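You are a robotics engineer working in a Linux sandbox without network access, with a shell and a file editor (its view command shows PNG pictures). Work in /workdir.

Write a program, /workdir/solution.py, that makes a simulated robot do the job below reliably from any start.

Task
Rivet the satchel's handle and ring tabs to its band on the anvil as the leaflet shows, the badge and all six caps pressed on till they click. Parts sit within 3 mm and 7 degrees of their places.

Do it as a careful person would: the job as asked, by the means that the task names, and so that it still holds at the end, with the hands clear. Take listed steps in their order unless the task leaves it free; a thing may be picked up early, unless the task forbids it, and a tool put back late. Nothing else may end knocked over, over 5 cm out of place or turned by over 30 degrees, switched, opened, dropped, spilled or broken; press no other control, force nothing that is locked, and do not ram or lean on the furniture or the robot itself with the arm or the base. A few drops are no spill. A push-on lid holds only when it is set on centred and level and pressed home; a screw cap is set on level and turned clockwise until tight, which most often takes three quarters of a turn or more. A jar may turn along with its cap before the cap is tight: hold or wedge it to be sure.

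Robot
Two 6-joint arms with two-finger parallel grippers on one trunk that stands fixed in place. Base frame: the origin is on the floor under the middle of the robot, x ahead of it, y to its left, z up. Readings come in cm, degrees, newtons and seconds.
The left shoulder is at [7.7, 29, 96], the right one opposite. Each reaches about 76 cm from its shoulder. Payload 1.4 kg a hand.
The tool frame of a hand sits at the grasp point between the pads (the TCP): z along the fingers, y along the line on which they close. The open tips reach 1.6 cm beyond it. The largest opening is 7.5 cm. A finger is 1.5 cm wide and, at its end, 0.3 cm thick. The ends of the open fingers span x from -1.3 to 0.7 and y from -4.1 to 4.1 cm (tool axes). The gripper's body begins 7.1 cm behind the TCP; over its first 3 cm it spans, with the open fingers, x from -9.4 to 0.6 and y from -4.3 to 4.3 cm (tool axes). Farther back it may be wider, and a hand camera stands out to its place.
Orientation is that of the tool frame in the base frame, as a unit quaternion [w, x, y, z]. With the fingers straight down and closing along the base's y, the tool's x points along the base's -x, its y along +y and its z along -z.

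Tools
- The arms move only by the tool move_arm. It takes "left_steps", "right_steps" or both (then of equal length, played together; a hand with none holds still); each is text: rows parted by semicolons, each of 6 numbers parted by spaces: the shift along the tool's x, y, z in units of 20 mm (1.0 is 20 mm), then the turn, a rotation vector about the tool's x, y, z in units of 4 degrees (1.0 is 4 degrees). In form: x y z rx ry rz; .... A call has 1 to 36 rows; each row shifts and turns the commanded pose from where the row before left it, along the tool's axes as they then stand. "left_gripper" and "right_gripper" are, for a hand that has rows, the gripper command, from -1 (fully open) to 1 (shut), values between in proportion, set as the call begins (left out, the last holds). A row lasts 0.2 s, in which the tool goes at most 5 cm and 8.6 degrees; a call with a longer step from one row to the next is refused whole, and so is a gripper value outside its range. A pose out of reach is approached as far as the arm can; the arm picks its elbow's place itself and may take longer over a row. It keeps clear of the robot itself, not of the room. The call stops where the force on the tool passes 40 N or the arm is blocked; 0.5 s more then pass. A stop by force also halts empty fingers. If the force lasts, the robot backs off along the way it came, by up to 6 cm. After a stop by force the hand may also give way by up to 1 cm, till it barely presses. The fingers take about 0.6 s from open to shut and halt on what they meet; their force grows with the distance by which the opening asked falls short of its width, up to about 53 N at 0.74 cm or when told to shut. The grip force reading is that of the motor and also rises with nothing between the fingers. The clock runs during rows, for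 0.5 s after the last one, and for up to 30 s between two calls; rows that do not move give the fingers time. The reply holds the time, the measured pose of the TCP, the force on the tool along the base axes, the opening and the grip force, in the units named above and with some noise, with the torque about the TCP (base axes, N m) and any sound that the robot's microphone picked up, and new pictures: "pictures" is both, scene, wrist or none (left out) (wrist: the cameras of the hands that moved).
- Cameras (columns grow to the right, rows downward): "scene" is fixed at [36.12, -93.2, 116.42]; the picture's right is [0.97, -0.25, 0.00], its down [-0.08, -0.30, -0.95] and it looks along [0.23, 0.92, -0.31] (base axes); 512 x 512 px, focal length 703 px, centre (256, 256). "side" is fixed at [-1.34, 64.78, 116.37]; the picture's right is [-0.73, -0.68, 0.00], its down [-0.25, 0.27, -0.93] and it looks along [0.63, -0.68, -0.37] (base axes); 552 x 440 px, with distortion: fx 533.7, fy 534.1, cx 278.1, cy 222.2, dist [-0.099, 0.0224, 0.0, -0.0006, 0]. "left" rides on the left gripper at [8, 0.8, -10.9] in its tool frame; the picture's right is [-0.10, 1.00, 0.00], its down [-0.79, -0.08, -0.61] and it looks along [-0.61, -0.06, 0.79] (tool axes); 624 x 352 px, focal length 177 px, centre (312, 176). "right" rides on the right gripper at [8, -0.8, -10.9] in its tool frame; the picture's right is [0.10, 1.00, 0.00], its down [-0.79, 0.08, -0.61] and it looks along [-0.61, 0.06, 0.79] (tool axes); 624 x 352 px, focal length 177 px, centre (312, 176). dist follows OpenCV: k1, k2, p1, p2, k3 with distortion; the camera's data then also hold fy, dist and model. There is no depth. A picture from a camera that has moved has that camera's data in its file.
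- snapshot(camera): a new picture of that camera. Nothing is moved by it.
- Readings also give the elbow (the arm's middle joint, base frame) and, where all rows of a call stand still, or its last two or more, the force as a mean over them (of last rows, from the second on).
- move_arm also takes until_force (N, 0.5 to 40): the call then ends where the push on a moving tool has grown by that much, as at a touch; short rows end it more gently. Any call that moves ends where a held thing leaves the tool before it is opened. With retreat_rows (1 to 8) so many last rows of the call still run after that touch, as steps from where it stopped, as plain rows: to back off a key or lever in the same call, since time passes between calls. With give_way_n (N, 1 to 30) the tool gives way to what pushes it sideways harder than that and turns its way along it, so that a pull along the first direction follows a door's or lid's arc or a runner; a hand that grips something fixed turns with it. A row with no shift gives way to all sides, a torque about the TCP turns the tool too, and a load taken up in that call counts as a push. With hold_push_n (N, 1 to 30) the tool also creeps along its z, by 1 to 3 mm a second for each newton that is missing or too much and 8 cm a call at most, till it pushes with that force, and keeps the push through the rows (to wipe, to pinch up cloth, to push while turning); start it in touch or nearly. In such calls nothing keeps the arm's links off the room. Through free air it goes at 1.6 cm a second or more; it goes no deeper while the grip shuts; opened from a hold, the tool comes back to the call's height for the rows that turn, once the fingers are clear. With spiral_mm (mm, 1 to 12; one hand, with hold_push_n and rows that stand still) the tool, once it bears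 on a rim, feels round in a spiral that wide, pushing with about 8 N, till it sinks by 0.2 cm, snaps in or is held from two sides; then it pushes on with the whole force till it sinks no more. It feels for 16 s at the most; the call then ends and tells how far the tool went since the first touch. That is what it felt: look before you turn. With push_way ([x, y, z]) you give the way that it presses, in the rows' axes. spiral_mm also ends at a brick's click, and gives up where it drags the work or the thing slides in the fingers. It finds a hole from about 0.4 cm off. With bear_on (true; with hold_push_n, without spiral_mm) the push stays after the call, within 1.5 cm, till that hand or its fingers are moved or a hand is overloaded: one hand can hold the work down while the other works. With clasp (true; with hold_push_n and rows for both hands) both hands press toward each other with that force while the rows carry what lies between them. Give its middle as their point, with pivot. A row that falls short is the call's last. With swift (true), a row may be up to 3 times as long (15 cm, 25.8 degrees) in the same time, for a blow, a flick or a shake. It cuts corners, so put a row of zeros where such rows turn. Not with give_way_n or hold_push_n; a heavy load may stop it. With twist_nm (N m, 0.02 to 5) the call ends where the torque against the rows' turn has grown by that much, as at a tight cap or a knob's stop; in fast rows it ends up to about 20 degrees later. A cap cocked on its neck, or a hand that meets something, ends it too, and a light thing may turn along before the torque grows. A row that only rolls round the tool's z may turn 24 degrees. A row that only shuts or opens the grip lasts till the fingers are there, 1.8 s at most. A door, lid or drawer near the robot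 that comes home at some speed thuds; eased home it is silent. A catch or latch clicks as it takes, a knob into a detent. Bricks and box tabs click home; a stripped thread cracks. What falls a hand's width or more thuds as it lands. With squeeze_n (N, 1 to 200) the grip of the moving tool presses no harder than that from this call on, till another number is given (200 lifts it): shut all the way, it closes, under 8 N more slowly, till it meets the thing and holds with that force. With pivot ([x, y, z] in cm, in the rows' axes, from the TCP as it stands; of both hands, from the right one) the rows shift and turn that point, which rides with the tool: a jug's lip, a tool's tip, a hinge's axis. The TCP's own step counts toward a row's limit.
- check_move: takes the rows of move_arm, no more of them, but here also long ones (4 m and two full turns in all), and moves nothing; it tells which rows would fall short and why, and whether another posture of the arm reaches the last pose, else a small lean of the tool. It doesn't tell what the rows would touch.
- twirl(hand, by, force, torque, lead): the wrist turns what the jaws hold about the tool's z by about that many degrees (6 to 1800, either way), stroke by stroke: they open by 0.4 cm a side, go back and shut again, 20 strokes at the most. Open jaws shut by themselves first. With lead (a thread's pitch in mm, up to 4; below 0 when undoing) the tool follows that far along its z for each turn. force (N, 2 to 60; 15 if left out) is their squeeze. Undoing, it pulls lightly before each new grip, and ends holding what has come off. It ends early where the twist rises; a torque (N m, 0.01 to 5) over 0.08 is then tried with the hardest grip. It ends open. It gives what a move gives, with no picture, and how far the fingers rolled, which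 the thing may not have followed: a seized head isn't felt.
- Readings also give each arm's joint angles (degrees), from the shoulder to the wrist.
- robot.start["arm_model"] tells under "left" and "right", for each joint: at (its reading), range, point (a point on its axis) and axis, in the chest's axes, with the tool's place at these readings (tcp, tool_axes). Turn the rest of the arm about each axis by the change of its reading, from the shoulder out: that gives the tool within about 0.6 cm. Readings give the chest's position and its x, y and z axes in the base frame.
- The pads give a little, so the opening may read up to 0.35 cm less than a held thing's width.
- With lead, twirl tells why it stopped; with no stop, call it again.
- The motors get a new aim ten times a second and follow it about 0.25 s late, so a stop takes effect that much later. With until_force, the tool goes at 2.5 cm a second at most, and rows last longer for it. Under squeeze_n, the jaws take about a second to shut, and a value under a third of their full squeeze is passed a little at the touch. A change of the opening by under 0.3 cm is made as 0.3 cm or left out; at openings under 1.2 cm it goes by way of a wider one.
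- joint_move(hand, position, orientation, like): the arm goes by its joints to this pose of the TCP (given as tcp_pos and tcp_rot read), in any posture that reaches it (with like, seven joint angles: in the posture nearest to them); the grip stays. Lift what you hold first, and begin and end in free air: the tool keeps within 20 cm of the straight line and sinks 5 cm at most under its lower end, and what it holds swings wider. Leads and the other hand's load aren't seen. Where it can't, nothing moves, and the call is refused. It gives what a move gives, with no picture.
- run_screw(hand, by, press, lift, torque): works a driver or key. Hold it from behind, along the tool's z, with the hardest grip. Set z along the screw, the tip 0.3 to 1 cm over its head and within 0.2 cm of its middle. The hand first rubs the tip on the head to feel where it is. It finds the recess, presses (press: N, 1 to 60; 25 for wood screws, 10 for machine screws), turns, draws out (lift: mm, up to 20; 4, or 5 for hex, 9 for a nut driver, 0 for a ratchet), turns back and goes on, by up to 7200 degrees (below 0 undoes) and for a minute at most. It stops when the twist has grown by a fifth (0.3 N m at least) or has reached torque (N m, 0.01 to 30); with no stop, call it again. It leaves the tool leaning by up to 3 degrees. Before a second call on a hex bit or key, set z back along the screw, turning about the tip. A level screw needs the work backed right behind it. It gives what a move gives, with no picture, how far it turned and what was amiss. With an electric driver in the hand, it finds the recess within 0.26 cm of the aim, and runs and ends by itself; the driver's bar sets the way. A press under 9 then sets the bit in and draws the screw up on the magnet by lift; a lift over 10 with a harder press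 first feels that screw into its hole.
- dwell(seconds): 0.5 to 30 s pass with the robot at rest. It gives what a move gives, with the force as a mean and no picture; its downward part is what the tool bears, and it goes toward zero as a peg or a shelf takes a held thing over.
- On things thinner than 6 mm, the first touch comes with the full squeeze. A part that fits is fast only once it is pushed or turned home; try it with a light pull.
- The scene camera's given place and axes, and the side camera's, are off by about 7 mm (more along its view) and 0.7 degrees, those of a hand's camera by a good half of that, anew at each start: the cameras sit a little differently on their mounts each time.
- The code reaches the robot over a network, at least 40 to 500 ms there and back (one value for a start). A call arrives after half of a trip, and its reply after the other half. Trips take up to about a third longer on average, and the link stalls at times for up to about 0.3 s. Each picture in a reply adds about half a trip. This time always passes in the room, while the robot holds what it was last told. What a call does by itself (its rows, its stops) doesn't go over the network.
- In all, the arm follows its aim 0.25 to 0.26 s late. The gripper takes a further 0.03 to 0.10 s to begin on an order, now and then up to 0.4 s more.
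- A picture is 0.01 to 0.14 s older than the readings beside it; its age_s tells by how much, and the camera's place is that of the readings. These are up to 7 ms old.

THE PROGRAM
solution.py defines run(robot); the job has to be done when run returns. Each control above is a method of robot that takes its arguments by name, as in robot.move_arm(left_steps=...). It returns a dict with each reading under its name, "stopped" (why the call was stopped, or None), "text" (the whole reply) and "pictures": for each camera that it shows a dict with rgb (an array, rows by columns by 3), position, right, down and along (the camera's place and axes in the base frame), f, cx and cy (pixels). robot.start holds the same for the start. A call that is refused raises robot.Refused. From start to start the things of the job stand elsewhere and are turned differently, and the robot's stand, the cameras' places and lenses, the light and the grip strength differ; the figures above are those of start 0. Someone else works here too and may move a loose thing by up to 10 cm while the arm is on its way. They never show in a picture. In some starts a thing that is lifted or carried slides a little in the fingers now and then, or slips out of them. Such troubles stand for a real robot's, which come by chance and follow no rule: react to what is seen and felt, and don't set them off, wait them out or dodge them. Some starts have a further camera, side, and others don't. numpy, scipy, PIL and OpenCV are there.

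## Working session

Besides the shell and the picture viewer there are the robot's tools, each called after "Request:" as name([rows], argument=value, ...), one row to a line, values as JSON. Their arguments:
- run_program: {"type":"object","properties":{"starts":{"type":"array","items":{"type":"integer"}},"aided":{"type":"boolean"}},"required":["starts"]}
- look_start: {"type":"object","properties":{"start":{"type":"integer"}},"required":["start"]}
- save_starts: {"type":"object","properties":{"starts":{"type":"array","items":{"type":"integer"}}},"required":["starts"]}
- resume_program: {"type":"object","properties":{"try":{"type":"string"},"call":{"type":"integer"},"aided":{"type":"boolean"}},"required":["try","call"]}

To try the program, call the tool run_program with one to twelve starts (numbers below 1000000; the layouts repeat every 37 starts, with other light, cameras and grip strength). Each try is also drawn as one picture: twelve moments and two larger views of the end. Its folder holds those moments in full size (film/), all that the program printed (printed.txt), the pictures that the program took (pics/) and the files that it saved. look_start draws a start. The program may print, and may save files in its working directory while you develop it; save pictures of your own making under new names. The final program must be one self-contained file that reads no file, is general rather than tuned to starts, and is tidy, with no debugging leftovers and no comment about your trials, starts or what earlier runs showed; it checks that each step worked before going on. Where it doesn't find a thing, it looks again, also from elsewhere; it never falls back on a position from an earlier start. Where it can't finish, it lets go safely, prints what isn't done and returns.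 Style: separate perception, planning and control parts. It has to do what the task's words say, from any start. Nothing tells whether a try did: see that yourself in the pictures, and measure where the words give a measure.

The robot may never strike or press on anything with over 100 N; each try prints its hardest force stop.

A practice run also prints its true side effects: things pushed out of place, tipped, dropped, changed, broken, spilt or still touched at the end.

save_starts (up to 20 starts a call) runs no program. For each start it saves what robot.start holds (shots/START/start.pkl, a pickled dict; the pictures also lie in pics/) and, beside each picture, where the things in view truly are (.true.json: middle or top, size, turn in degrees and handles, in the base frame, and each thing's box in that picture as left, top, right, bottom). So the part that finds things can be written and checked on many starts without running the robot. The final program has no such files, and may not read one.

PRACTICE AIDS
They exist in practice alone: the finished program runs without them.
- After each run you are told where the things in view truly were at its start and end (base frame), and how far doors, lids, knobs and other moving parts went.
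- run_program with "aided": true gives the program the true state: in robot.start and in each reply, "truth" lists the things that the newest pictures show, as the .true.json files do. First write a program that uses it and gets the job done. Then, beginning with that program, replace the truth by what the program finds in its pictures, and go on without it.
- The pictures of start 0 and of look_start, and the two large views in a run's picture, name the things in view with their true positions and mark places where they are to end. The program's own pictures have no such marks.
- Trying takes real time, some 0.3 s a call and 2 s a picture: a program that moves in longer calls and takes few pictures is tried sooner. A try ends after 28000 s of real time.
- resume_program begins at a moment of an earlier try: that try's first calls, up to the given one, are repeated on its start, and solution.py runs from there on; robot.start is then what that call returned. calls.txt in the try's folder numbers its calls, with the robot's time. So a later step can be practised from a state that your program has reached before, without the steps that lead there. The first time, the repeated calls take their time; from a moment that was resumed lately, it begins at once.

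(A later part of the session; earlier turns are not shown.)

```bash
cd /workdir && for r in $(ls -d runs/0[34]* | sed 's/_start.*//' | uniq); do f=$(ls ${r}_start*/solution.py 2>/dev/null | head -1); echo $r $(grep -A1 -B1 "((0, 180), 1.7" $f | tr -s ' ' | tr '\n' ' ' | cut -c1-330); done; grep -h -A12 "^PLAN badge" runs/04[6-9]*/dev.txt | grep "PLAN\|shut w" | paste - - | cut -c28-200
```

```text
runs/030 return [Grasp(pinch_down_to(0.02, 0, yaw, tilt), width, width + 1.4, cost + tilt_cost(tilt)) for yaws, width, cost in (((0, 180), 1.76, 0), ((-90, 90), 3.92, 3)) for yaw in yaws for tilt in tilts]
runs/031 return [Grasp(pinch_down_to(0.02, 0, yaw, tilt), width, width + 1.4, cost + tilt_cost(tilt)) for yaws, width, cost in (((0, 180), 1.76, 0), ((-90, 90), 3.92, 3)) for yaw in yaws for tilt in tilts]
runs/032 return [Grasp(pinch_down_to(0.02, 0, yaw, tilt), width, width + 1.4, cost + tilt_cost(tilt)) for yaws, width, cost in (((0, 180), 1.76, 0), ((-90, 90), 3.92, 3)) for yaw in yaws for tilt in tilts]
runs/033 return [Grasp(pinch_down_to(0.02, 0, yaw, tilt), width, width + 1.4, cost + tilt_cost(tilt)) for yaws, width, cost in (((0, 180), 1.76, 0), ((-90, 90), 3.92, 3)) for yaw in yaws for tilt in tilts]
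runs/034 return [Grasp(pinch_down_to(0.08, 0, yaw, tilt), width, width + 1.4, cost + tilt_cost(tilt)) for yaws, width, cost in (((0, 180), 1.76, 0), ((-90, 90), 3.92, 3)) for yaw in yaws for tilt in tilts]
runs/035 return [Grasp(pinch_down_to(0.08, 0, yaw, tilt), width, width + 1.4, cost + tilt_cost(tilt)) for yaws, width, cost in (((0, 180), 1.76, 0), ((-90, 90), 3.92, 3)) for yaw in yaws for tilt in tilts]
runs/036 return [Grasp(pinch_down_to(0.08, 0, yaw, tilt), width, width + 1.4, cost + tilt_cost(tilt)) for yaws, width, cost in (((0, 180), 1.76, 0), ((-90, 90), 3.92, 3)) for yaw in yaws for tilt in tilts]
runs/037 return [Grasp(pinch_down_to(0.08, 0, yaw, tilt), width, width + 1.4, cost + tilt_cost(tilt)) for yaws, width, cost in (((0, 180), 1.76, 0), ((-90, 90), 3.92, 3)) for yaw in yaws for tilt in tilts]
runs/038 return [Grasp(pinch_down_to(0.08, 0, yaw, tilt), width, width + 1.4, cost + tilt_cost(tilt)) for yaws, width, cost in (((0, 180), 1.76, 0), ((-90, 90), 3.92, 3)) for yaw in yaws for tilt in tilts]
runs/039 return [Grasp(pinch_down_to(0.08, 0, yaw, tilt), width, width + 1.4, cost + tilt_cost(tilt)) for yaws, width, cost in (((0, 180), 1.76, 0), ((-90, 90), 3.92, 3)) for yaw in yaws for tilt in tilts]
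runs/040 return [Grasp(pinch_down_to(0.08, 0, yaw, tilt), width, width + 1.4, cost + tilt_cost(tilt)) for yaws, width, cost in (((0, 180), 1.76, 0), ((-90, 90), 3.92, 3)) for yaw in yaws for tilt in tilts]
runs/041 return [Grasp(pinch_down_to(0.08, 0, yaw, tilt), width, width + 1.4, cost + tilt_cost(tilt)) for yaws, width, cost in (((0, 180), 1.76, 0), ((-90, 90), 3.92, 3)) for yaw in yaws for tilt in tilts]
runs/042 return [Grasp(pinch_down_to(0.08, 0, yaw, tilt), width, width + 1.4, cost + tilt_cost(tilt)) for yaws, width, cost in (((0, 180), 1.76, 0), ((-90, 90), 3.92, 3)) for yaw in yaws for tilt in tilts]
runs/043 return [Grasp(pinch_down_to(0.08, 0, yaw, tilt), width, width + 1.4, cost + tilt_cost(tilt)) for yaws, width, cost in (((0, 180), 1.76, 0), ((-90, 90), 3.92, 3)) for yaw in yaws for tilt in tilts]
runs/044
runs/045 return [Grasp(pinch_down_to(0.08, 0, yaw, tilt), width, width + 1.4, cost + tilt_cost(tilt)) for yaws, width, cost in (((0, 180), 1.76, 0), ((-90, 90), 3.92, 3)) for yaw in yaws for tilt in tilts]
runs/046 return [Grasp(pinch_down_to(0.08, 0, yaw, tilt), width, width + 1.4, cost + tilt_cost(tilt)) for yaws, width, cost in (((0, 180), 1.76, 0), ((-90, 90), 3.92, 3)) for yaw in yaws for tilt in tilts]
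runs/047 width, width + 1.4, cost + tilt_cost(tilt)) for yaws, width, cost in (((0, 180), 1.76, 0), ((-90, 90), 3.92, 3)) for yaw in yaws for tilt in tilts]
runs/048 width, width + 1.4, cost + tilt_cost(tilt)) for yaws, width, cost in (((0, 180), 1.76, 0), ((-90, 90), 3.92, 3)) for yaw in yaws for tilt in tilts]
runs/049 width, width + 1.4, cost + tilt_cost(tilt)) for yaws, width, cost in (((0, 180), 1.76, 0), ((-90, 90), 3.92, 3)) for yaw in yaws for tilt in tilts]
badge [39.3  2.3 75.4]->[52.  -1.7 77.2] right cost 3.9 tilt 35->35 az 56->90 at [0.3 0.  0.5]	 shut w 1.66 of 1.76 []
badge [30.9  8.6 75.4]->[46.4  8.8 77.2] left cost 2.4 tilt 5->5 az -121->-90 at [-0.3  0.   0.1]	 shut w 1.68 of 1.76 []
badge [30.9  8.6 75.4]->[46.4  8.8 77.2] left cost 2.4 tilt 5->5 az -120->-90 at [-0.3  0.   0.1]	 shut w 1.71 of 1.76 []
badge [30.7  8.5 75.4]->[46.4  8.8 77.2] left cost 2.4 tilt 5->5 az -120->-90 at [-0.3  0.   0.1]	 shut w 1.68 of 1.76 []
badge [31.2 11.9 75.4]->[41.7 14.5 77.2] left cost 2.4 tilt 5->5 az -57->-90 at [-0.3  0.   0.1]	 shut w 1.68 of 1.76 []
badge [40.4 -0.8 75.4]->[46.8  4.6 77.2] left cost 2.6 tilt 15->15 az -95->-90 at [-0.3  0.   0.3]	 shut w 1.68 of 1.76 []
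badge [40.3 -0.8 75.4]->[46.8  4.6 77.2] left cost 2.6 tilt 15->15 az -96->-90 at [-0.3  0.   0.3]	 shut w 1.68 of 1.76 []
badge [24.5 -4.3 74. ]->[46.8  4.6 77.2] left cost 7.5 tilt 15->15 az -87->-90 at [-0.3  0.   0.3]	PLAN badge at 0.0 cm from  badge [26.3 -2.6 74. ]->[46.8  4.6 77.2] left c
badge [53.3 -1.4 74. ]->[46.8  4.6 77.2] right cost 3.3 tilt 30->30 az 16->90 at [0.3 0.  0.4]	 shut w 1.69 of 1.76 []
badge [53.4 -1.4 74. ]->[46.8  4.6 77.2] right cost 3.3 tilt 30->30 az 15->90 at [0.3 0.  0.4]	 shut w 1.72 of 1.76 []
badge [46.7  4.4 77.5]->[46.8  4.6 77.2] left cost 6.1 tilt 32->15 az 0->0 at [ 0.  -0.3  0.3]	 shut w 3.83 of 3.92 []
badge [48.4 -2.4 75.4]->[57.6 -3.3 77.2] right cost 3.5 tilt 35->35 az 39->45 at [0.3 0.  0.5]	 shut w 1.68 of 1.76 []
badge [33.   2.7 74. ]->[57.6 -3.3 77.2] right cost 3.5 tilt 35->35 az 143->45 at [-0.3  0.   0.5]	PLAN badge at 0.0 cm from  badge [29.5 -3.2 74. ]->[57.6 -3.3 77.2] right 
badge [29.6 -3.2 74. ]->[57.6 -3.3 77.2] right cost 3.6 tilt 35->35 az 141->45 at [-0.3  0.   0.5]	PLAN badge at 0.0 cm from  badge [29.6 -3.2 74. ]->[57.6 -3.3 77.2] right 
N badge at 0.0 cm from  badge [29.3 -3.5 74. ]->[57.6 -3.3 77.2] right cost 3.5 tilt 35->35 az 133->45 at [-0.3  0.   0.5]
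badge [29.2 -3.5 74. ]->[57.6 -3.3 77.2] right cost 3.5 tilt 35->35 az 135->45 at [-0.3  0.   0.5]	 shut w 0.00 of 1.76 []
badge [ 43.4 -10.7  75.4]->[52.2 -1.3 77.2] right cost 3.7 tilt 35->35 az 91->90 at [0.3 0.  0.5]	 shut w 1.66 of 1.76 []
badge [46.   5.6 75.4]->[51.9  8.7 77.2] left cost 1.0 tilt 10->10 az 70->90 at [-0.2  0.   0.4]	 shut w 1.69 of 1.76 []
badge [31.2 11.6 75.4]->[41.5 14.5 77.2] left cost 0.6 tilt 5->5 az -57->-89 at [-0.2  0.   0.3]	 shut w 1.68 of 1.76 []
badge [44.9 14.3 75.4]->[52.   9.  77.2] left cost 0.8 tilt 25->25 az -80->-90 at [-0.5  0.   0.6]	 shut w 1.68 of 1.76 []
badge [36.9  3.1 75.4]->[47.4  9.  77.2] left cost 0.1 tilt 10->10 az -77->-90 at [-0.4  0.   0.4]	 shut w 1.68 of 1.76 []
badge [36.5 -9.6 75.4]->[42.2  3.2 77.2] left cost 0.3 tilt 20->20 az -94->-91 at [-0.5  0.   0.5]	 shut w 1.68 of 1.76 []
badge [36.6 -9.7 75.4]->[42.2  3.2 77.2] right cost 0.3 tilt 20->20 az 86->89 at [0.5 0.  0.5]	 shut w 1.68 of 1.76 []
badge [27.1 -3.8 75.4]->[42.4 -1.  77.2] right cost 0.1 tilt 10->10 az 85->90 at [0.4 0.  0.4]	 shut w 1.66 of 1.76 []
badge [33.8  5.  75.4]->[47.1 14.4 77.2] left cost 0.0 tilt 5->5 az -89->-90 at [-0.2  0.   0.3]	 shut w 1.67 of 1.76 []
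badge [40.5  1.4 75.4]->[47.3 -1.3 77.2] right cost 0.5 tilt 25->25 az 87->90 at [0.5 0.  0.6]	 shut w 1.68 of 1.76 []
badge [31.2 11.7 75.4]->[41.6 14.5 77.2] left cost 0.0 tilt 5->5 az -57->-90 at [-0.2  0.   0.3]	 shut w 1.67 of 1.76 []
badge [29.7  7.9 75.4]->[47.   9.1 77.2] left cost 0.0 tilt 10->10 az -93->-90 at [-0.4  0.   0.4]	 shut w 1.68 of 1.76 []
badge [48.5 -2.3 75.4]->[57.7 -3.2 77.2] right cost 1.1 tilt 35->35 az 38->45 at [0.5 0.  0.7]	 shut w 1.71 of 1.76 []
badge [57.8 -3.2 77.2]->[57.7 -3.2 77.2] right cost 1.2 tilt 35->35 az 45->45 at [0.5 0.  0.7]	 shut w 1.71 of 1.76 []
badge [57.8 -3.2 77.2]->[57.7 -3.2 77.2] right cost 1.2 tilt 35->35 az 44->45 at [0.5 0.  0.7]	 shut w 1.71 of 1.76 []
badge [57.7 -3.2 77.2]->[57.7 -3.2 77.2] right cost 1.2 tilt 35->35 az 44->45 at [0.5 0.  0.7]	 shut w 1.67 of 1.76 []
badge [57.7 -3.3 77.2]->[57.7 -3.2 77.2] right cost 1.2 tilt 35->35 az 45->45 at [0.5 0.  0.7]	 shut w 1.67 of 1.76 []
badge [57.8 -3.2 77.2]->[57.7 -3.2 77.2] right cost 1.2 tilt 35->35 az 45->45 at [0.5 0.  0.7]	 shut w 1.67 of 1.76 []
badge [57.6 -3.2 77.2]->[57.7 -3.2 77.2] right cost 1.2 tilt 35->35 az 45->45 at [0.5 0.  0.7]	 shut w 1.67 of 1.76 []
badge [57.6 -3.3 77.2]->[57.7 -3.2 77.2] right cost 1.2 tilt 35->35 az 44->45 at [0.5 0.  0.7]	 shut w 1.71 of 1.76 []
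badge [31.   8.6 75.4]->[46.4  8.9 77.2] left cost 0.0 tilt 5->5 az -120->-90 at [-0.2  0.   0.3]	 shut w 1.68 of 1.76 []
badge [47.2 -1.  75.4]->[57.2  3.8 77.2] left cost 4.2 tilt 35->35 az 9->0 at [ 0.  -0.5  0.7]	 shut w 0.00 of 3.92 ['stopped in row 3 (left hand): the held thing left the t
badge [40.5 -0.8 75.4]->[46.9  4.5 77.2] left cost 0.2 tilt 15->15 az -96->-90 at [-0.5  0.   0.5]	 shut w 1.69 of 1.76 []
badge [40.5 -0.7 75.4]->[46.9  4.5 77.2] right cost 0.9 tilt 30->30 az 84->90 at [0.5 0.  0.6]	 shut w 1.69 of 1.76 []
```

```bash
cd /workdir && sed -n '/STEP DONE the band/,/STEP DONE the badge/p' runs/049_start136/dev.txt | grep -v "cand \|belies\|in hand" | cut -c1-200 | head -120
```

```text
STEP DONE the band at 0.0 cm from the anvil's middle call 681 real 2380
PLAN badge at 0.0 cm from  badge [48.5 -2.3 75.4]->[57.7 -3.2 77.2] right cost 1.1 tilt 35->35 az 38->45 at [0.5 0.  0.7]
 seen [-0.02 -0.05 -0.   -0.    0.    0.4 ] [1.0] None
 at grasp err [ 0.07  0.03  0.02  0.07 -0.05 -0.07] [ 0.02 -0.17  0.47]
 shut w 1.71 of 1.76 []
   dab [-0.06 -0.14 -0.14] seen [-0.01 -0.11 -0.02  0.07 -0.07 -0.22] h 77.34 [-0.4  0.2  3.9]
   levelled [-0.06 -0.06  0.04] None
   dab [0.23 0.07 0.  ] seen [ 0.27  0.04  0.05  0.17 -0.18  0.07] h 77.43 [-0.3 -0.2  3.2]
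   dab [ 0.02 -0.13 -0.13] seen [ 0.03 -0.05 -0.1   0.44 -0.54 -0.1 ] h 77.28 [0.9 0.1 4.1]
  DABS badge right 2
 RESULT badge at 0.0 cm from  q 0.98 [ 0.2  -0.09  0.01 -0.47 -0.75 -0.07] None call 708
PLAN badge at 0.0 cm from  badge [57.8 -3.2 77.2]->[57.7 -3.2 77.2] right cost 1.2 tilt 35->35 az 45->45 at [0.5 0.  0.7]
 seen [-0.03 -0.09 -0.   -0.    0.   -0.21] [0.95] None
 at grasp err [-0.04  0.09 -0.03 -0.   -0.24  0.17] [-1.24 -0.5  -0.13]
 shut w 1.71 of 1.76 []
   dab [-0.18 -0.03 -0.16] seen [-0.09 -0.09 -0.05 -0.1   0.2  -0.1 ] h 77.36 [0.6 0.4 2.4]
   levelled [-0.08 -0.09  0.05] None
   dab [0.16 0.04 0.02] seen [ 0.17 -0.02  0.08 -0.22 -0.06 -0.11] h 77.50 [1.4 0.3 2.4]
   dab [ 0.06 -0.02 -0.13] seen [ 0.07  0.01 -0.09  0.37 -0.45 -0.1 ] h 77.33 [-0.2 -0.3  2. ]
  DABS badge right 2
 RESULT badge at 0.0 cm from  q 0.96 [ 0.17 -0.08  0.01 -1.28 -1.57 -0.14] None call 738
PLAN badge at 0.0 cm from  badge [57.8 -3.2 77.2]->[57.7 -3.2 77.2] right cost 1.2 tilt 35->35 az 44->45 at [0.5 0.  0.7]
 seen [-0.01 -0.1  -0.   -0.    0.    0.05] [1.0] None
 at grasp err [ 0.01  0.01  0.02 -0.06 -0.04 -0.28] [ 0.03 -0.26  0.47]
 shut w 1.71 of 1.76 []
   dab [-0.11 -0.28 -0.13] seen [-0.07 -0.22 -0.   -0.06  0.08 -0.12] h 77.36 [0.  0.4 3.1]
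   levelled [-0.05 -0.06  0.03] None
   dab [ 0.11 -0.03 -0.07] seen [ 0.09 -0.   -0.06  0.3  -0.26  0.  ] h 77.37 [-0.2 -0.4  2.3]
  DABS badge right 1
 RESULT badge at 0.0 cm from  q 0.94 [ 0.19 -0.1   0.02 -1.09 -1.31 -0.78] None call 764
PLAN badge at 0.0 cm from  badge [57.7 -3.2 77.2]->[57.7 -3.2 77.2] right cost 1.2 tilt 35->35 az 44->45 at [0.5 0.  0.7]
 seen [-0.01 -0.06 -0.   -0.    0.    0.04] [1.0] None
 at grasp err [ 0.06  0.1  -0.01 -0.05 -0.14 -0.01] [ 0.04 -0.19  0.02]
 shut w 1.67 of 1.76 []
   dab [-0.04 -0.14 -0.14] seen [ 0.01 -0.09 -0.02  0.17 -0.14  0.17] h 77.35 [-1.1 -0.7  2.3]
   levelled [-0.06 -0.07  0.04] None
   dab [ 0.29 -0.11  0.01] seen [ 0.29 -0.05  0.05 -0.02 -0.26 -0.08] h 77.45 [-0.3 -0.6  3.4]
   dab [ 0.08 -0.2  -0.15] seen [ 0.08 -0.09 -0.09 -0.25  0.09 -0.09] h 77.28 [-0.9 -0.6  2.3]
  DABS badge right 2
 RESULT badge at 0.0 cm from  q 0.98 [ 0.16 -0.09  0.01 -0.29 -0.47  0.07] None call 792
PLAN badge at 0.0 cm from  badge [57.7 -3.3 77.2]->[57.7 -3.2 77.2] right cost 1.2 tilt 35->35 az 45->45 at [0.5 0.  0.7]
 seen [-0.03 -0.09 -0.   -0.    0.    0.05] [1.0] None
 at grasp err [-0.01 -0.02 -0.05 -0.25  0.04 -0.05] [-0.32 -0.58  0.24]
 shut w 1.67 of 1.76 []
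   dab [-0.2   0.09 -0.12] seen [-0.11  0.08 -0.02  0.26  0.03  0.15] h 77.38 [-0.6 -0.2  3.1]
   levelled [-0.05 -0.06  0.03] None
   dab [ 0.22  0.11 -0.01] seen [ 0.25  0.08  0.06 -0.02 -0.35 -0.07] h 77.44 [-0.3 -0.2  2.4]
   dab [ 0.05 -0.04 -0.15] seen [ 0.08 -0.05 -0.11 -0.06  0.03  0.1 ] h 77.28 [0.1 0.2 2.1]
  DABS badge right 2
 RESULT badge at 0.0 cm from  q 0.98 [ 0.17 -0.09  0.01 -0.82 -1.19  0.21] None call 820
PLAN badge at 0.0 cm from  badge [57.8 -3.2 77.2]->[57.7 -3.2 77.2] right cost 1.2 tilt 35->35 az 45->45 at [0.5 0.  0.7]
 seen [-0.03 -0.09 -0.   -0.    0.    0.25] [1.0] None
 at grasp err [-0.04  0.02 -0.06 -0.13  0.27 -0.15] [-0.33  0.14  0.47]
 shut w 1.67 of 1.76 []
   dab [-0.25 -0.18 -0.19] seen [-0.21 -0.16 -0.03 -0.1   0.39 -0.24] h 77.35 [-1.2 -0.7  2.3]
   levelled [-0.08 -0.09  0.05] None
   dab [ 0.16 -0.12 -0.01] seen [ 0.17 -0.14  0.04 -0.2  -0.03 -0.23] h 77.46 [ 0.2 -0.2  2.6]
   dab [ 0.11 -0.08 -0.12] seen [ 0.09 -0.   -0.08  0.02 -0.14 -0.16] h 77.34 [0.4 0.2 2. ]
  DABS badge right 2
 RESULT badge at 0.0 cm from  q 0.99 [ 0.17 -0.08  0.01 -0.89 -0.85  0.17] None call 847
PLAN badge at 0.0 cm from  badge [57.6 -3.2 77.2]->[57.7 -3.2 77.2] right cost 1.2 tilt 35->35 az 45->45 at [0.5 0.  0.7]
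 seen [-0.01 -0.07 -0.   -0.    0.    0.04] [1.0] None
 at grasp err [ 0.03  0.04  0.02 -0.09 -0.25 -0.19] [-0.28 -0.28  0.5 ]
 shut w 1.67 of 1.76 []
   dab [-0.25 -0.19 -0.16] seen [-0.2  -0.15 -0.03  0.05  0.36 -0.28] h 77.39 [ 0.5 -0.2  2.9]
   levelled [-0.07 -0.08  0.05] None
   dab [ 0.19 -0.07  0.02] seen [ 0.19 -0.08  0.07 -0.1   0.09 -0.3 ] h 77.50 [-0.3 -0.3  1.8]
   dab [ 0.09 -0.16 -0.15] seen [ 0.08 -0.1  -0.08 -0.09  0.14 -0.11] h 77.33 [1.  0.1 2.8]
  DABS badge right 2
 RESULT badge at 0.0 cm from  q 0.96 [ 0.13 -0.12  0.01 -1.37 -1.19 -0.21] None call 874
PLAN badge at 0.0 cm from  badge [57.6 -3.3 77.2]->[57.7 -3.2 77.2] right cost 1.2 tilt 35->35 az 44->45 at [0.5 0.  0.7]
 seen [-0.01 -0.08 -0.   -0.    0.   -0.48] [1.0] None
 at grasp err [-0.02 -0.    0.   -0.32  0.24 -0.13] [-0.66 -0.27  0.33]
 shut w 1.71 of 1.76 []
   dab [-0.04 -0.1  -0.08] seen [ 0.   -0.1   0.    0.02  0.22 -0.  ] h 77.38 [-0.6 -0.2  2.7]
   levelled [-0.03 -0.03  0.02] None
   dab [ 0.11 -0.06 -0.12] seen [ 0.09 -0.   -0.08  0.58 -0.44  0.09] h 77.31 [-0.6 -0.2  1.9]
  DABS badge right 1
 RESULT badge at 0.0 cm from  q 0.98 [ 0.12 -0.08  0.02 -0.95 -0.77  0.13] None call 900
PUSH badge [57.7 -3.2 77.2]->[57.7 -3.2 77.2] right cost 13.2 tilt 27->27 az 30->30 at [ 0.5 -0.1  0.8] r 58
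   on top [ 0.08 -0.07  0.08] [0.9  0.36 4.51] 0.4
   press 20 [0.   0.02 0.05] [ 0.23 -0.03  2.42] []
   press 25 [-0.01  0.04  0.04] [1.54 0.79 3.29] []
   press 29 [-0.03  0.02  0.03] [-1.01 -0.53  2.78] []
    HEARD heard: snap call 911
   press 33 [-0.    0.14 -0.07] [-3.7 -1.5  1.2] ['heard: snap', 'stopped in row 11 (right hand): the arm was blocked (hand on something outside); the commanded pose is now the measured one']
  SNAP badge True 33
STEP DONE the badge at 0.0 cm from the anvil's middle call 913 real 3415
```

```bash
cd /workdir && for f in runs/04[0-9]*/dev.txt; do grep -h "RESULT badge\|SNAP badge\|SNAPHELD badge" $f | sed "s|^|${f:5:-8} |" | cut -c1-150 | sed 's/RESULT badge at 0.0 cm from//; s/None call//'; done
```

```text
040_start0   SNAPHELD badge False 33 tilt 34 r 53 w 1.66 [-0.06  0.11  0.05  0.59  0.22 -0.16]
040_start0   SNAPHELD badge False 33 tilt 32 r 54 w 1.66 [-0.11  0.06  0.05  0.69  0.28  0.16]
040_start0   SNAPHELD badge False 36 tilt 38 r 53 w 1.66 [-0.17  0.17  0.01  1.06  0.47  0.49]
040_start0   SNAPHELD badge False 36 tilt 62 r 53 w 1.26 [-0.34 -0.04 -0.08  2.1  -0.39  0.76]
040_start0   SNAPHELD badge False 39 tilt 62 r 53 w 1.28 [-0.42 -0.14 -0.33  0.87  0.18  0.5 ]
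040_start0    q 0.47 [-0.21  0.16  0.68 -2.8  26.09  1.55]  692
040_start1   SNAPHELD badge False 39 tilt 6 r 41 w 1.65 [-0.14  0.06 -0.01 -0.18  0.33 -0.06]
040_start13   SNAPHELD badge False 39 tilt 15 r 44 w 1.67 [-0.39  0.07 -0.01 -0.13  0.89  0.04]
040_start13   SNAPHELD badge False 39 tilt 14 r 43 w 1.67 [-0.16 -0.05 -0.02  0.67  0.94 -0.05]
040_start13   SNAPHELD badge False 39 tilt 15 r 44 w 1.67 [-0.04  0.06  0.05 -0.17  0.17  0.07]
040_start13   SNAPHELD badge False 39 tilt 15 r 44 w 1.67 [ 0.05  0.04  0.04  0.08  0.08 -0.01]
040_start13    q 0.98 [ 0.05  0.04  0.02 -0.29 -0.76 -0.28]  488
040_start13   SNAP badge True 33
040_start2   SNAPHELD badge False 39 tilt 5 r 46 w 1.64 [-0.03 -0.    0.05 -0.16 -0.16  0.1 ]
040_start2   SNAPHELD badge False 39 tilt 6 r 45 w 1.64 [-0.09 -0.04  0.02 -0.33  0.    0.01]
040_start2   SNAPHELD badge False 39 tilt 5 r 46 w 1.67 [ 0.01  0.    0.02  0.09 -0.24  0.  ]
040_start2   SNAPHELD badge False 39 tilt 6 r 46 w 1.67 [-0.13 -0.01  0.01 -0.42  0.07 -0.14]
040_start2    q 0.98 [ 0.1   0.02 -0.01 -0.73 -1.32 -0.07]  566
040_start2   SNAP badge True 20
040_start3   SNAPHELD badge False 39 tilt 5 r 46 w 1.65 [-0.09  0.07  0.    0.17 -0.16  0.08]
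040_start3   SNAPHELD badge False 39 tilt 5 r 46 w 1.65 [-0.13  0.01  0.01 -0.24 -0.4   0.05]
040_start3    q 0.99 [ 0.07 -0.01 -0.   -0.5  -0.26  0.39]  396
040_start3   SNAP badge True 25
040_start4   SNAPHELD badge False 39 tilt 14 r 48 w 1.65 [-0.2  -0.31 -0.05 -0.56  0.26 -0.38]
040_start4   SNAPHELD badge False 20 tilt 6 r 46 w 0.51 [ 0.59 -0.16 -0.37 -1.46 -0.82  0.18]
040_start5   SNAPHELD badge False 20 tilt 32 r 58 w 3.81 [ 0.68 -0.13 -1.1   1.76  1.77  0.4 ]
040_start5   SNAPHELD badge False 20 tilt 61 r 58 w 3.81 [ 0.91 -0.51 -0.35 -1.86 -0.55  0.25]
040_start5    q 0.44 [-0.33  0.05  0.55 15.63 12.44 12.28]  450
040_start8   SNAPHELD badge False 39 tilt 13 r 39 w 1.65 [-0.01 -0.01 -0.03 -0.   -0.15 -0.2 ]
040_start8   SNAPHELD badge False 39 tilt 6 r 39 w 1.65 [ 0.02  0.03 -0.02  0.08 -0.08 -0.15]
040_start8   SNAPHELD badge False 39 tilt 6 r 39 w 1.65 [-0.05  0.07  0.04 -0.1  -0.23 -0.02]
040_start8    q 0.95 [ 0.04  0.02 -0.   -0.41  0.69  0.3 ]  524
040_start8   SNAP badge True 29
040_start9   SNAPHELD badge True 33 tilt 10 r 46 w 1.66 [-0.06  0.06 -0.05 -0.   -0.16 -0.14]
040_start9    q 0.99 [ 0.08  0.02 -0.12 -0.53 -0.79 -0.69]  287
042_start16    q 0.89 [ 0.03  0.17  0.08 -0.65 -0.32 -1.44]  430
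042_start16    q 0.88 [-0.1  -0.1   0.1  -0.45 -1.52 -0.47]  475
042_start16   SNAP badge True 20
042_start2    q 0.50 [ 0.   -0.2   0.91 -2.04  6.34  1.89]  701
042_start25    q 0.86 [ 0.09  0.01  0.02 -1.91 -2.12  1.1 ]  659
042_start25   SNAP badge True 25
042_start3    q 0.99 [-0.    0.01  0.04 -0.2  -1.41 -0.39]  363
042_start3   SNAP badge True 29
042_start9    q 0.99 [ 0.06  0.33  0.17  0.03 -0.8  -0.76]  473
042_start9    q 0.99 [ 0.12 -0.    0.1  -0.68 -1.88  0.11]  530
042_start9   SNAP badge True 29
045_start10    q 0.43 [-0.18 -0.02  0.62  7.48 22.15 19.33]  310
045_start13    q 0.99 [-0.    0.04  0.   -0.29  0.6  -0.11]  331
045_start13   SNAP badge True 33
045_start3    q 0.50 [ 0.08  0.17  0.44 -4.39 -3.87  2.79]  390
045_start6    q 0.98 [ 0.07  0.06  0.01 -0.52 -0.66 -0.61]  457
045_start6   SNAP badge True 33
045_start9    q 1.00 [ 0.03  0.03  0.   -0.87 -0.34  0.03]  410
045_start9   SNAP badge True 29
046_start37    q 0.98 [ 0.07 -0.01  0.01  0.19 -0.04  0.79]  427
046_start37   SNAP badge True 25
046_start39    q 0.43 [ 0.21 -0.18 -0.31  3.55 -4.29  5.91]  715
046_start45    q 0.97 [ 0.03  0.01  0.01 -0.76 -0.79 -0.26]  539
046_start45   SNAP badge True 20
046_start48    q 0.36 [ -0.33  -0.06   0.67  -5.37  22.83 -12.47]  522
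046_start48    q 0.99 [  0.03  -0.15   0.3    0.1  -17.03  -0.22]  1067
046_start48    q 0.62 [-0.   -0.09  0.37  4.4  -0.17 -9.24]  1093
046_start62    q 0.43 [  0.38  -0.49   0.99 -17.98 -18.83   1.32] T [64.8, -6.5, 74.4] y159 t19 call 502
046_start65    q 0.91 [ 0.06  0.    0.02 -0.14  0.8  -0.22]  471
046_start65   SNAP badge True 25
047_start81    q 0.99 [ 0.09  0.    0.03  0.24 -0.39  0.12] T [52.4, 9.0, 77.4] y-90 t0 call 519
047_start81   SNAP badge True 20
047_start82    q 1.00 [ 0.03  0.04  0.03 -0.08  0.22  0.35]  599
047_start82   SNAP badge True 20
048_start51    q 0.94 [ 0.12 -0.04  0.   -0.56 -0.08 -0.25]  447
048_start51   SNAP badge True 29
048_start54    q 0.94 [-0.    0.02  0.03 -0.2   0.63 -0.2 ]  509
048_start54   SNAP badge True 20
048_start55    q 0.99 [ 0.04  0.02  0.01  0.47 -0.85  0.17]  445
048_start55   SNAP badge True 33
048_start56    q 0.93 [ 0.04 -0.05  0.01 -0.38  0.32 -0.09]  384
048_start56   SNAP badge True 20
048_start57    q 0.99 [ 0.01  0.04 -0.01 -0.16 -0.73 -0.1 ]  354
048_start57   SNAP badge True 20
048_start59    q 0.92 [ 0.04 -0.    0.03  0.13 -0.34 -0.24]  588
048_start59   SNAP badge True 25
049_start119    q 0.98 [ 0.07 -0.05  0.02  0.12  1.22  0.27]  640
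049_start119   SNAP badge True 20
049_start123    q 0.97 [ 0.04 -0.02 -0.02 -0.29 -0.47  0.27] T [47.4, 9.0, 77.4] y-90 t0 call 739
049_start123   SNAP badge True 29
049_start136    q 0.98 [ 0.2  -0.09  0.01 -0.47 -0.75 -0.07]  708
049_start136    q 0.96 [ 0.17 -0.08  0.01 -1.28 -1.57 -0.14]  738
049_start136    q 0.94 [ 0.19 -0.1   0.02 -1.09 -1.31 -0.78]  764
049_start136    q 0.98 [ 0.16 -0.09  0.01 -0.29 -0.47  0.07]  792
049_start136    q 0.98 [ 0.17 -0.09  0.01 -0.82 -1.19  0.21]  820
049_start136    q 0.99 [ 0.17 -0.08  0.01 -0.89 -0.85  0.17]  847
049_start136    q 0.96 [ 0.13 -0.12  0.01 -1.37 -1.19 -0.21]  874
049_start136    q 0.98 [ 0.12 -0.08  0.02 -0.95 -0.77  0.13]  900
049_start136   SNAP badge True 33
049_start76    q 0.97 [ 0.05 -0.    0.03 -0.49 -0.17  0.43]  371
049_start76   SNAP badge True 25
049_start85    q 0.94 [ 0.07 -0.02  0.   -0.13 -0.59 -0.74]  790
049_start85   SNAP badge True 25
```

```bash
cd /workdir && awk '/^PLAN post/{n++} n>=4' runs/049_start85/dev.txt | sed -n '1,/STEP DONE the band/p' | grep -v "cand \|belies\|in hand\|gold " | cut -c1-190 | head -150
```

```text
PLAN post at -12.1 cm from post [ 51.2 -10.9  74. ]->[47.  -7.6 76.4] right cost 0.1 tilt 15->15 az -0->90 at [0.3 0.  0.9]
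 seen [-0.01  0.02 -0.01  0.   -0.    0.  ] [1.0] T [51.7, -11.3, 74.8] y-171 t0
 at grasp err [-0.04 -0.04 -0.01 -0.2   0.16 -0.01] [-0.99 -0.27  0.64]
 shut w 0.31 of 0.36 []
   dab [ 0.03  0.05 -0.07] seen [ 0.03  0.05 -0.07 -0.01  0.05  0.2 ] h 76.60 [0.3 0.  4.9]
   levelled [ 0.01 -0.05  0.05] T-est [ 0.7  -0.35 -0.75] t0/0
   dab [ 0.04 -0.01  0.01] seen [ 0.05 -0.    0.01  0.08 -0.19  0.15] h 76.67 [-1.6 -1.2  3.7]
   dab [ 0.05 -0.02 -0.  ] seen [ 0.06 -0.02 -0.    0.07 -0.3  -0.33] h 76.66 [ 0.8 -0.1  4.8]
   dab [ 0.07  0.08 -0.01] seen [ 0.08  0.08 -0.01  0.07 -0.32 -0.08] h 76.65 [-0.3 -0.   4.8]
   dab [ 0.01 -0.02 -0.02] seen [ 0.02 -0.02 -0.02  0.15 -0.4  -0.14] h 76.64 [-0.8 -0.5  4.1]
   dab [ 0.03 -0.02 -0.01] seen [ 0.04 -0.02 -0.01  0.07 -0.32 -0.14] h 76.65 [-0.9 -0.7  3.4]
   dab [-0.01  0.06 -0.03] seen [ 0.    0.06 -0.03  0.08 -0.34  0.08] h 76.63 [-0.6 -0.5  3.9]
   dab [ 0.05 -0.03 -0.01] seen [ 0.07 -0.03 -0.01  0.15 -0.42 -0.02] h 76.65 [ 0.1 -0.3  4.8]
   dab [-0.01  0.09 -0.04] seen [ 0.01  0.09 -0.04  0.16 -0.42  0.09] h 76.62 [-0.   0.2  3.9]
   dab [ 0.   -0.05 -0.  ] seen [ 0.   -0.05 -0.   -0.03  0.03 -0.13] h 76.65 [-1.4 -0.5  3.6]
   levelled [ 0. -0.  0.] T-est [ 0.66 -0.22 -0.35] t1/0
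   dab [ 0.05  0.01 -0.  ] seen [ 0.06  0.01 -0.    0.05 -0.06 -0.19] h 76.65 [0.7 0.6 5.7]
   dab [ 0.05 -0.1  -0.01] seen [ 0.06 -0.09 -0.01  0.14 -0.16 -0.03] h 76.64 [-0.6 -0.6  3.7]
   dab [-0.04  0.06 -0.02] seen [-0.04  0.06 -0.02  0.06 -0.08 -0.01] h 76.63 [-0.2  0.2  3.6]
   dab [ 0.08 -0.09 -0.02] seen [ 0.09 -0.08 -0.02  0.05 -0.06 -0.27] h 76.63 [-0.4 -0.4  3.3]
   dab [ 0.02  0.02 -0.03] seen [ 0.02  0.03 -0.03  0.23 -0.07 -0.04] h 76.62 [-0.7 -0.6  3.3]
   dab [-0.    0.07 -0.03] seen [-0.    0.07 -0.03  0.05  0.06  0.11] h 76.62 [0.4 0.  3.7]
   dab [ 0.06 -0.06 -0.02] seen [ 0.06 -0.05 -0.02  0.13 -0.16 -0.12] h 76.63 [-0.8 -0.6  3.4]
   dab [-0.05  0.16 -0.03] seen [-0.04  0.17 -0.03  0.14 -0.18  0.22] h 76.62 [-1.9 -0.9  3.9]
   dab [-0.1  -0.07 -0.04] seen [-0.11 -0.08 -0.04 -0.17  0.35  0.07] h 76.64 [0.6 0.3 5.2]
   levelled [ 0.   -0.03  0.03] T-est [ 0.71 -0.24 -0.12] t1/0
   dab [ 0.08 -0.03 -0.01] seen [ 0.08 -0.03 -0.01 -0.01  0.09 -0.43] h 76.67 [-1.1 -0.4  3.6]
   dab [ 0.09 -0.11 -0.02] seen [ 0.1  -0.11 -0.02 -0.   -0.12 -0.15] h 76.65 [-0.6 -0.4  3.1]
   dab [ 0.    0.06 -0.02] seen [ 0.    0.06 -0.02 -0.    0.02  0.12] h 76.66 [0.2 0.2 4.2]
   dab [ 0.14 -0.17  0.01] seen [ 0.15 -0.17  0.01 -0.09 -0.08  0.05] h 76.69 [-0.2 -0.4  3.1]
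   dab [ 0.04  0.02 -0.02] seen [ 0.05  0.02 -0.02 -0.   -0.12 -0.11] h 76.65 [-0.2 -0.   4.2]
   dab [-0.09 -0.04 -0.03] seen [-0.09 -0.04 -0.03 -0.09  0.12 -0.08] h 76.65 [-1.1 -0.6  3.5]
   dab [ 0.1  -0.11 -0.  ] seen [ 0.1  -0.11 -0.   -0.09  0.1  -0.09] h 76.67 [1.2 0.4 4.2]
   dab [-0.09  0.12 -0.02] seen [-0.09  0.12 -0.02  0.08  0.08  0.29] h 76.66 [-0.5 -0.3  3.4]
   dab [-0.06 -0.11 -0.05] seen [-0.07 -0.12 -0.05 -0.13  0.28  0.05] h 76.66 [-0.6 -0.8  4.5]
   levelled [ 0.   -0.03  0.03] T-est [ 0.69 -0.21 -0.07] t2/0
   dab [ 0.08 -0.1  -0.03] seen [ 0.07 -0.11 -0.03 -0.04  0.04 -0.04] h 76.68 [-1.1 -0.7  3.2]
   dab [ 0.09 -0.03 -0.02] seen [ 0.09 -0.03 -0.02 -0.04 -0.1  -0.22] h 76.68 [-0.5 -0.3  3.9]
   dab [-0.08  0.1   0.  ] seen [-0.08  0.1   0.   -0.04  0.02  0.23] h 76.71 [-1.  -0.3  3.5]
   dab [ 0.06 -0.01 -0.02] seen [ 0.06 -0.02 -0.02 -0.05  0.06 -0.2 ] h 76.69 [-0.7 -0.5  3.4]
   dab [-0.17  0.18 -0.01] seen [-0.18  0.18 -0.01  0.04  0.14  0.03] h 76.69 [-1.4 -0.7  3.1]
   dab [-0.08  0.07  0.01] seen [-0.07  0.07  0.01  0.04 -0.04  0.08] h 76.72 [0.6 0.  4.6]
   dab [ 0.07  0.01 -0.01] seen [ 0.08  0.02 -0.01  0.12 -0.1  -0.06] h 76.69 [-1.  -0.6  3. ]
   dab [-0.13  0.16 -0.04] seen [-0.15  0.16 -0.04 -0.04  0.36  0.22] h 76.66 [-1.  -0.6  3.7]
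TROUBLE the post does not go into its place call 397
TRAVEL ['stopped in row 24 (right hand): the held thing left the tool; the commanded pose is now the measured one']
TROUBLE the right arm was stopped on its way call 400
LOST post 0.0 [ 51.02 -10.79  81.72] [] T [51.9, -15.9, 74.4] y-110 t105
TROUBLE a post is not where it should be call 401
rivets ['post [ 51.8 -16.1  74.6] t105 0.91', 'post [60.7 -0.1 74.5] t106 0.91']
EXAMINED post [ 51.8 -16.1  74.6] t105 0.91 -> post [ 51.8 -16.1  74.6] t105 0.90 3 T [51.9, -15.9, 74.4] y-110 t105 call 415
EXAMINED post [60.7 -0.1 74.5] t106 0.91 -> cap [61.3  0.7 74. ] t0 0.01 3 T [61.6, -0.4, 74.5] y-15 t0 call 422
rivets []
rivets []
rivets ['post [ 33.5 -21.8  75.7] t105 0.66', 'post [46.5 18.3 77. ] t106 0.45']
EXAMINED post [ 33.5 -21.8  75.7] t105 0.66 -> cap [ 34.  -22.4  75.2] t0 0.04 3 T [31.7, -24.9, 74.5] y-167 t0 call 443
rivets ['post [46.5 18.3 77. ] t106 0.45']
EXAMINED post [46.5 18.3 77. ] t106 0.45 -> post [46.9 16.7 76.5] t0 0.87 3 T [47.6, 16.0, 77.2] y-14 t0 call 450
rivets []
rivets []
rivets []
rivets []
rivets []
rivets []
rivets []
rivets []
ANVIL [46.91  4.53 74.  ] 90.4 call 514 cpu 199 mem ['237416', '200192']
STOCK band(41.8,28.5,76.0) strip(41.0,35.2,76.0) handle(57.4,0.8,74.0) badge(40.5,-0.8,75.4) ring tab(69.0,8.6,74.0) ring tab(64.4,-5.4,74.0) cap(31.2,-24.6,74.1) cap(53.8,-22.4,74.0) cap(34
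 RESULT post at 12.1 cm from  q 0.77 [ 0.07  0.06 -0.04  1.87  0.14  0.  ] T [47.6, 16.0, 77.2] y-14 t0 call 521
 RESULT post at 9.6 cm from t q 0.86 [-0.03  0.07 -0.05 -2.74 -0.29  0.  ] T [47.5, 13.6, 77.2] y73 t0 call 521
 RESULT post at 7.5 cm from t q 0.79 [ 0.06  0.05 -0.04 -2.59 -0.92 -0.  ] T [47.5, 11.5, 77.2] y147 t0 call 521
STEP DONE the post at 12.1 cm from the anvil's middle call 521 real 1647
PLAN post at -12.1 cm from post [ 57.6 -25.   74. ]->[47.  -7.6 76.4] right cost 0.3 tilt 20->20 az -0->-45 at [0.3 0.  1. ]
 seen [ 0.   -0.05 -0.01 -0.   -0.   -0.  ] [1.0] T [58.0, -25.5, 74.8] y53 t0
 at grasp err [ 0.02 -0.   -0.01 -0.06  0.12 -0.17] [-0.4   0.21  0.5 ]
 shut w 0.31 of 0.36 []
   dab [-0.03  0.02 -0.04] seen [-0.03  0.01 -0.03 -0.18  0.09  0.  ] h 76.61 [-0.9 -0.6  3.3]
   levelled [-0.02  0.02  0.03] T-est [ 0.47 -0.63 -0.79] t0/0
   dab [-0.09 -0.01 -0.19] seen [-0.09 -0.01 -0.19 -0.19  0.09  0.14] h 76.45 [0.2 0.3 3.8]
  DABS post right 1
PLAN post at -9.6 cm from  post [ 27.6 -24.6  74.1]->[47.  -5.1 76.4] right cost 0.3 tilt 10->10 az 15->135 at [0.1 0.  0.8]
 seen [-0.01 -0.01 -0.01 -0.    0.   -0.  ] [1.0] T [28.2, -24.8, 74.8] y-166 t0
 at grasp err [-0.07  0.    0.07 -0.02  0.09 -0.19] [0.12 0.15 0.34]
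 shut w 0.31 of 0.36 []
   dab [-0.12  0.02 -0.21] seen [-0.12  0.02 -0.21 -0.06  0.13  0.11] h 76.54 [-1.  -0.6  3. ]
   levelled [ 0.06 -0.04  0.18] T-est [ 0.53 -0.67 -0.84] t1/0
   dab [ 0.17 -0.05  0.02] seen [ 0.19 -0.05  0.02 -0.05 -0.49 -0.06] h 76.77 [-0.4  0.1  3.3]
   dab [ 0.13 -0.1  -0.03] seen [ 0.15 -0.11 -0.02 -0.16 -0.45 -0.07] h 76.72 [-1.1 -0.8  3.7]
   dab [ 0.12  0.   -0.04] seen [ 0.14 -0.   -0.04 -0.06 -0.49  0.11] h 76.71 [-0.7  0.5  4.4]
   dab [ 0.12 -0.11 -0.04] seen [ 0.15 -0.12 -0.04 -0.25 -0.67 -0.21] h 76.71 [-0.6  0.   4.6]
   dab [-0.01 -0.02 -0.17] seen [ 0.01 -0.02 -0.17 -0.07 -0.49  0.05] h 76.57 [0.4 0.7 3.8]
  DABS post right 5
RELAY post [ 51.8 -16.1  74.6]->[40.9  4.5 74.3] right cost 8.1 tilt 45->27 az -52->150 at [ 0.  -0.  -0.3] tilt 106 -> 34
 seen [ 0.04 -0.02 -0.07 -0.   -0.    0.41] [0.88, 0.88, 0.76, 0.75] T [51.9, -15.9, 74.4] y-110 t105
 at grasp err [ 0.01 -0.1   0.09 -0.11  0.36 -0.18] [-1.   -0.97  0.57]
 shut w 0.96 of 1.12 []
EXAMINED post [40.9  4.7 74.3] t34 9.00 -> post [40.7  5.  74. ] t0 0.95 3 T [41.4, 4.3, 74.8] y-4 t0 call 592
PLAN post at -7.5 cm from  post [40.7  5.  74. ]->[47.  -3.  76.4] right cost 0.1 tilt 15->15 az 45->30 at [0.2 0.2 0.9]
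 seen [ 0.04 -0.11 -0.03  0.    0.   -0.  ] [0.95] T [41.4, 4.3, 74.8] y-4 t0
 at grasp err [-0.08 -0.02 -0.05 -0.1   0.24  0.3 ] [-0.26 -0.65 -0.19]
 shut w 0.31 of 0.36 []
   dab [-0.16 -0.05 -0.26] seen [-0.18 -0.06 -0.27 -0.26  0.44 -0.27] h 76.42 [-0.7 -0.5  3.3]
   levelled [-0.15 -0.11  0.2 ] T-est [ 0.55 -0.6  -0.94] t0/0
   dab [ 0.12  0.05 -0.03] seen [ 0.14  0.05 -0.03 -0.02 -0.34 -0.3 ] h 76.65 [-0.1  0.4  4.3]
   dab [ 0.04 -0.13 -0.05] seen [ 0.03 -0.15 -0.05 -0.38  0.04 -0.23] h 76.63 [-1.  -1.   3.4]
   dab [ 0.08  0.01 -0.04] seen [ 0.08  0.   -0.04 -0.24 -0.05 -0.22] h 76.64 [0.8 0.6 4.4]
   dab [ 0.04 -0.09 -0.06] seen [ 0.04 -0.1  -0.06 -0.24 -0.05 -0.22] h 76.62 [-1.5 -0.8  3.2]
   dab [ 0.13 -0.07 -0.05] seen [ 0.14 -0.08 -0.05 -0.13 -0.38 -0.37] h 76.63 [0.  0.3 4. ]
   dab [ 0.02  0.01 -0.06] seen [ 0.02 -0.   -0.06 -0.24 -0.05 -0.23] h 76.62 [-0.5  0.1  3.4]
   dab [ 0.13 -0.13 -0.04] seen [ 0.14 -0.14 -0.04 -0.16 -0.26 -0.46] h 76.64 [0.1 0.4 4.1]
   dab [-0.03 -0.05 -0.25] seen [-0.02 -0.06 -0.25 -0.24 -0.04 -0.31] h 76.44 [-0.5 -0.4  2.9]
  DABS post right 8
 RESULT post at -12.1 cm from q 0.72 [-0.02 -0.09 -0.02  0.37  0.31  0.  ] T [47.5, -8.1, 77.2] y6 t0 call 632
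 RESULT post at -9.6 cm from  q 0.74 [-0.03 -0.11 -0.01 -1.3  -1.4   0.  ] T [47.4, -5.6, 77.2] y-46 t0 call 632
 RESULT post at -7.5 cm from  q 0.87 [-0.   -0.08 -0.04  3.58  1.53  0.  ] T [47.5, -3.6, 77.2] y-19 t0 call 632
STEP DONE the post at -12.1 cm from the anvil's middle call 632 real 1923
PLAN strip at 0.0 cm from  strip [41.  35.2 76. ]->[46.9  4.5 76.6] left cost 1.7 tilt 15->15 az 6->-90 at [ 0.3  0.  -0.3]
 seen [-0.06  0.02  0.02 -0.    0.    0.24] [0.99] T [41.9, 34.6, 76.1] y6 t0
 at grasp err [-0.07 -0.09 -0.03 -0.12  0.21 -0.06] [-0.19 -0.09  0.  ]
 shut w 2.73 of 2.78 []
   dab [ 0.1  -0.07  0.01] seen [ 0.09 -0.19  0.07 -0.01 -0.64  0.05] h 78.03 [ 1.  -0.4  2.1]
    ends [ 0.07 -0.13  0.04  0.13 -0.13  0.04]
   dab [ 0.   -0.12  0.04] seen [-0.   -0.18  0.07 -0.01 -0.9  -0.12] h 78.04 [ 0.9 -0.8  2.1]
    ends [-0.   -0.13  0.06 -0.03 -0.13  0.06]
   dab [-0.1  -0.11  0.05] seen [-0.08 -0.12  0.07  0.01 -0.46 -0.09] h 78.02 [ 0.8 -0.2  1.9]
    ends [-0.06 -0.16  0.07 -0.11 -0.16  0.05]
   dab [-0.02 -0.22  0.03] seen [ 0.02 -0.19  0.06  0.   -0.7  -0.17] h 78.00 [-1.5  0.5  2.6]
    ends [ 0.09 -0.16  0.04 -0.   -0.16  0.05]
   dab [-0.04 -0.12  0.07] seen [-0.03 -0.12  0.07  0.04 -0.63 -0.15] h 78.03 [ 0.7 -0.5  1.8]
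    ends [-0.07 -0.13  0.08 -0.13 -0.13  0.07]
   dab [-0.04 -0.05  0.07] seen [-0.03 -0.06  0.07 -0.02 -0.63 -0.04] h 78.03 [-0.2 -0.4  1.6]
    ends [ 0.04 -0.1   0.07  0.03 -0.1   0.08]
   dab [-0.25  0.08 -0.62] seen [-0.22  0.15 -0.65  0.05 -0.08 -0.03] h 77.34 [-0.4  0.7 -0.7]
    ends [-0.26  0.19 -0.63 -0.06  0.19 -0.64]
  DABS strip left 7
 RESULT strip at 0.0 cm from  q 0.94 [ 0.03 -0.04  0.03 -0.19  2.1  -0.35] T [47.4, 4.0, 76.7] y-90 t0 call 668
  gleam 0.49  gleam 0.49  gleam 0.46  gleam 0.51  gleam 0.50  gleam 0.53  gleam 0.58  gleam 0.52  gleam 0.54  gleam 0.56  gleam 0.54  gleam 0.59  gleam 0.57  gleam 0.54  gleam 0.48 POSTS [Tr
  gleam 0.49  gleam 0.49  gleam 0.46  gleam 0.51  gleam 0.50  gleam 0.53  gleam 0.58  gleam 0.52  gleam 0.54  gleam 0.56  gleam 0.54  gleam 0.59  gleam 0.57  gleam 0.54  gleam 0.48STEP DONE 
PLAN band at 0.0 cm from t band [41.8 28.5 76. ]->[46.9  4.5 76.8] left cost 0.2 tilt 15->15 az 6->-90 at [-0.7  0.  -0.3]
 seen [-0.03  0.05  0.03 -0.    0.    0.12] [0.9, 0.9, 0.91, 0.91] T [42.6, 27.9, 76.2] y6 t0
 at grasp err [ 0.02  0.03 -0.09  0.32 -0.02  0.14] [0.14 0.06 0.12]
 shut w 3.95 of 4.06 []
   dab [-0.04 -0.01 -0.68] seen [-0.02 -0.03 -0.61 -0.04 -0.07 -0.12] h 77.33 [0.2 0.1 0.1]
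    ends [-0.04  0.03 -0.64 -0.06  0.03 -0.63]
  DABS band left 1
 RESULT band at 0.0 cm from t q 0.93 [-0.05 -0.09 -0.04 -0.11 -0.15 -0.19] T [47.4, 3.9, 76.9] y-90 t0 call 694
STEP DONE the band at 0.0 cm from the anvil's middle call 694 real 2123
```

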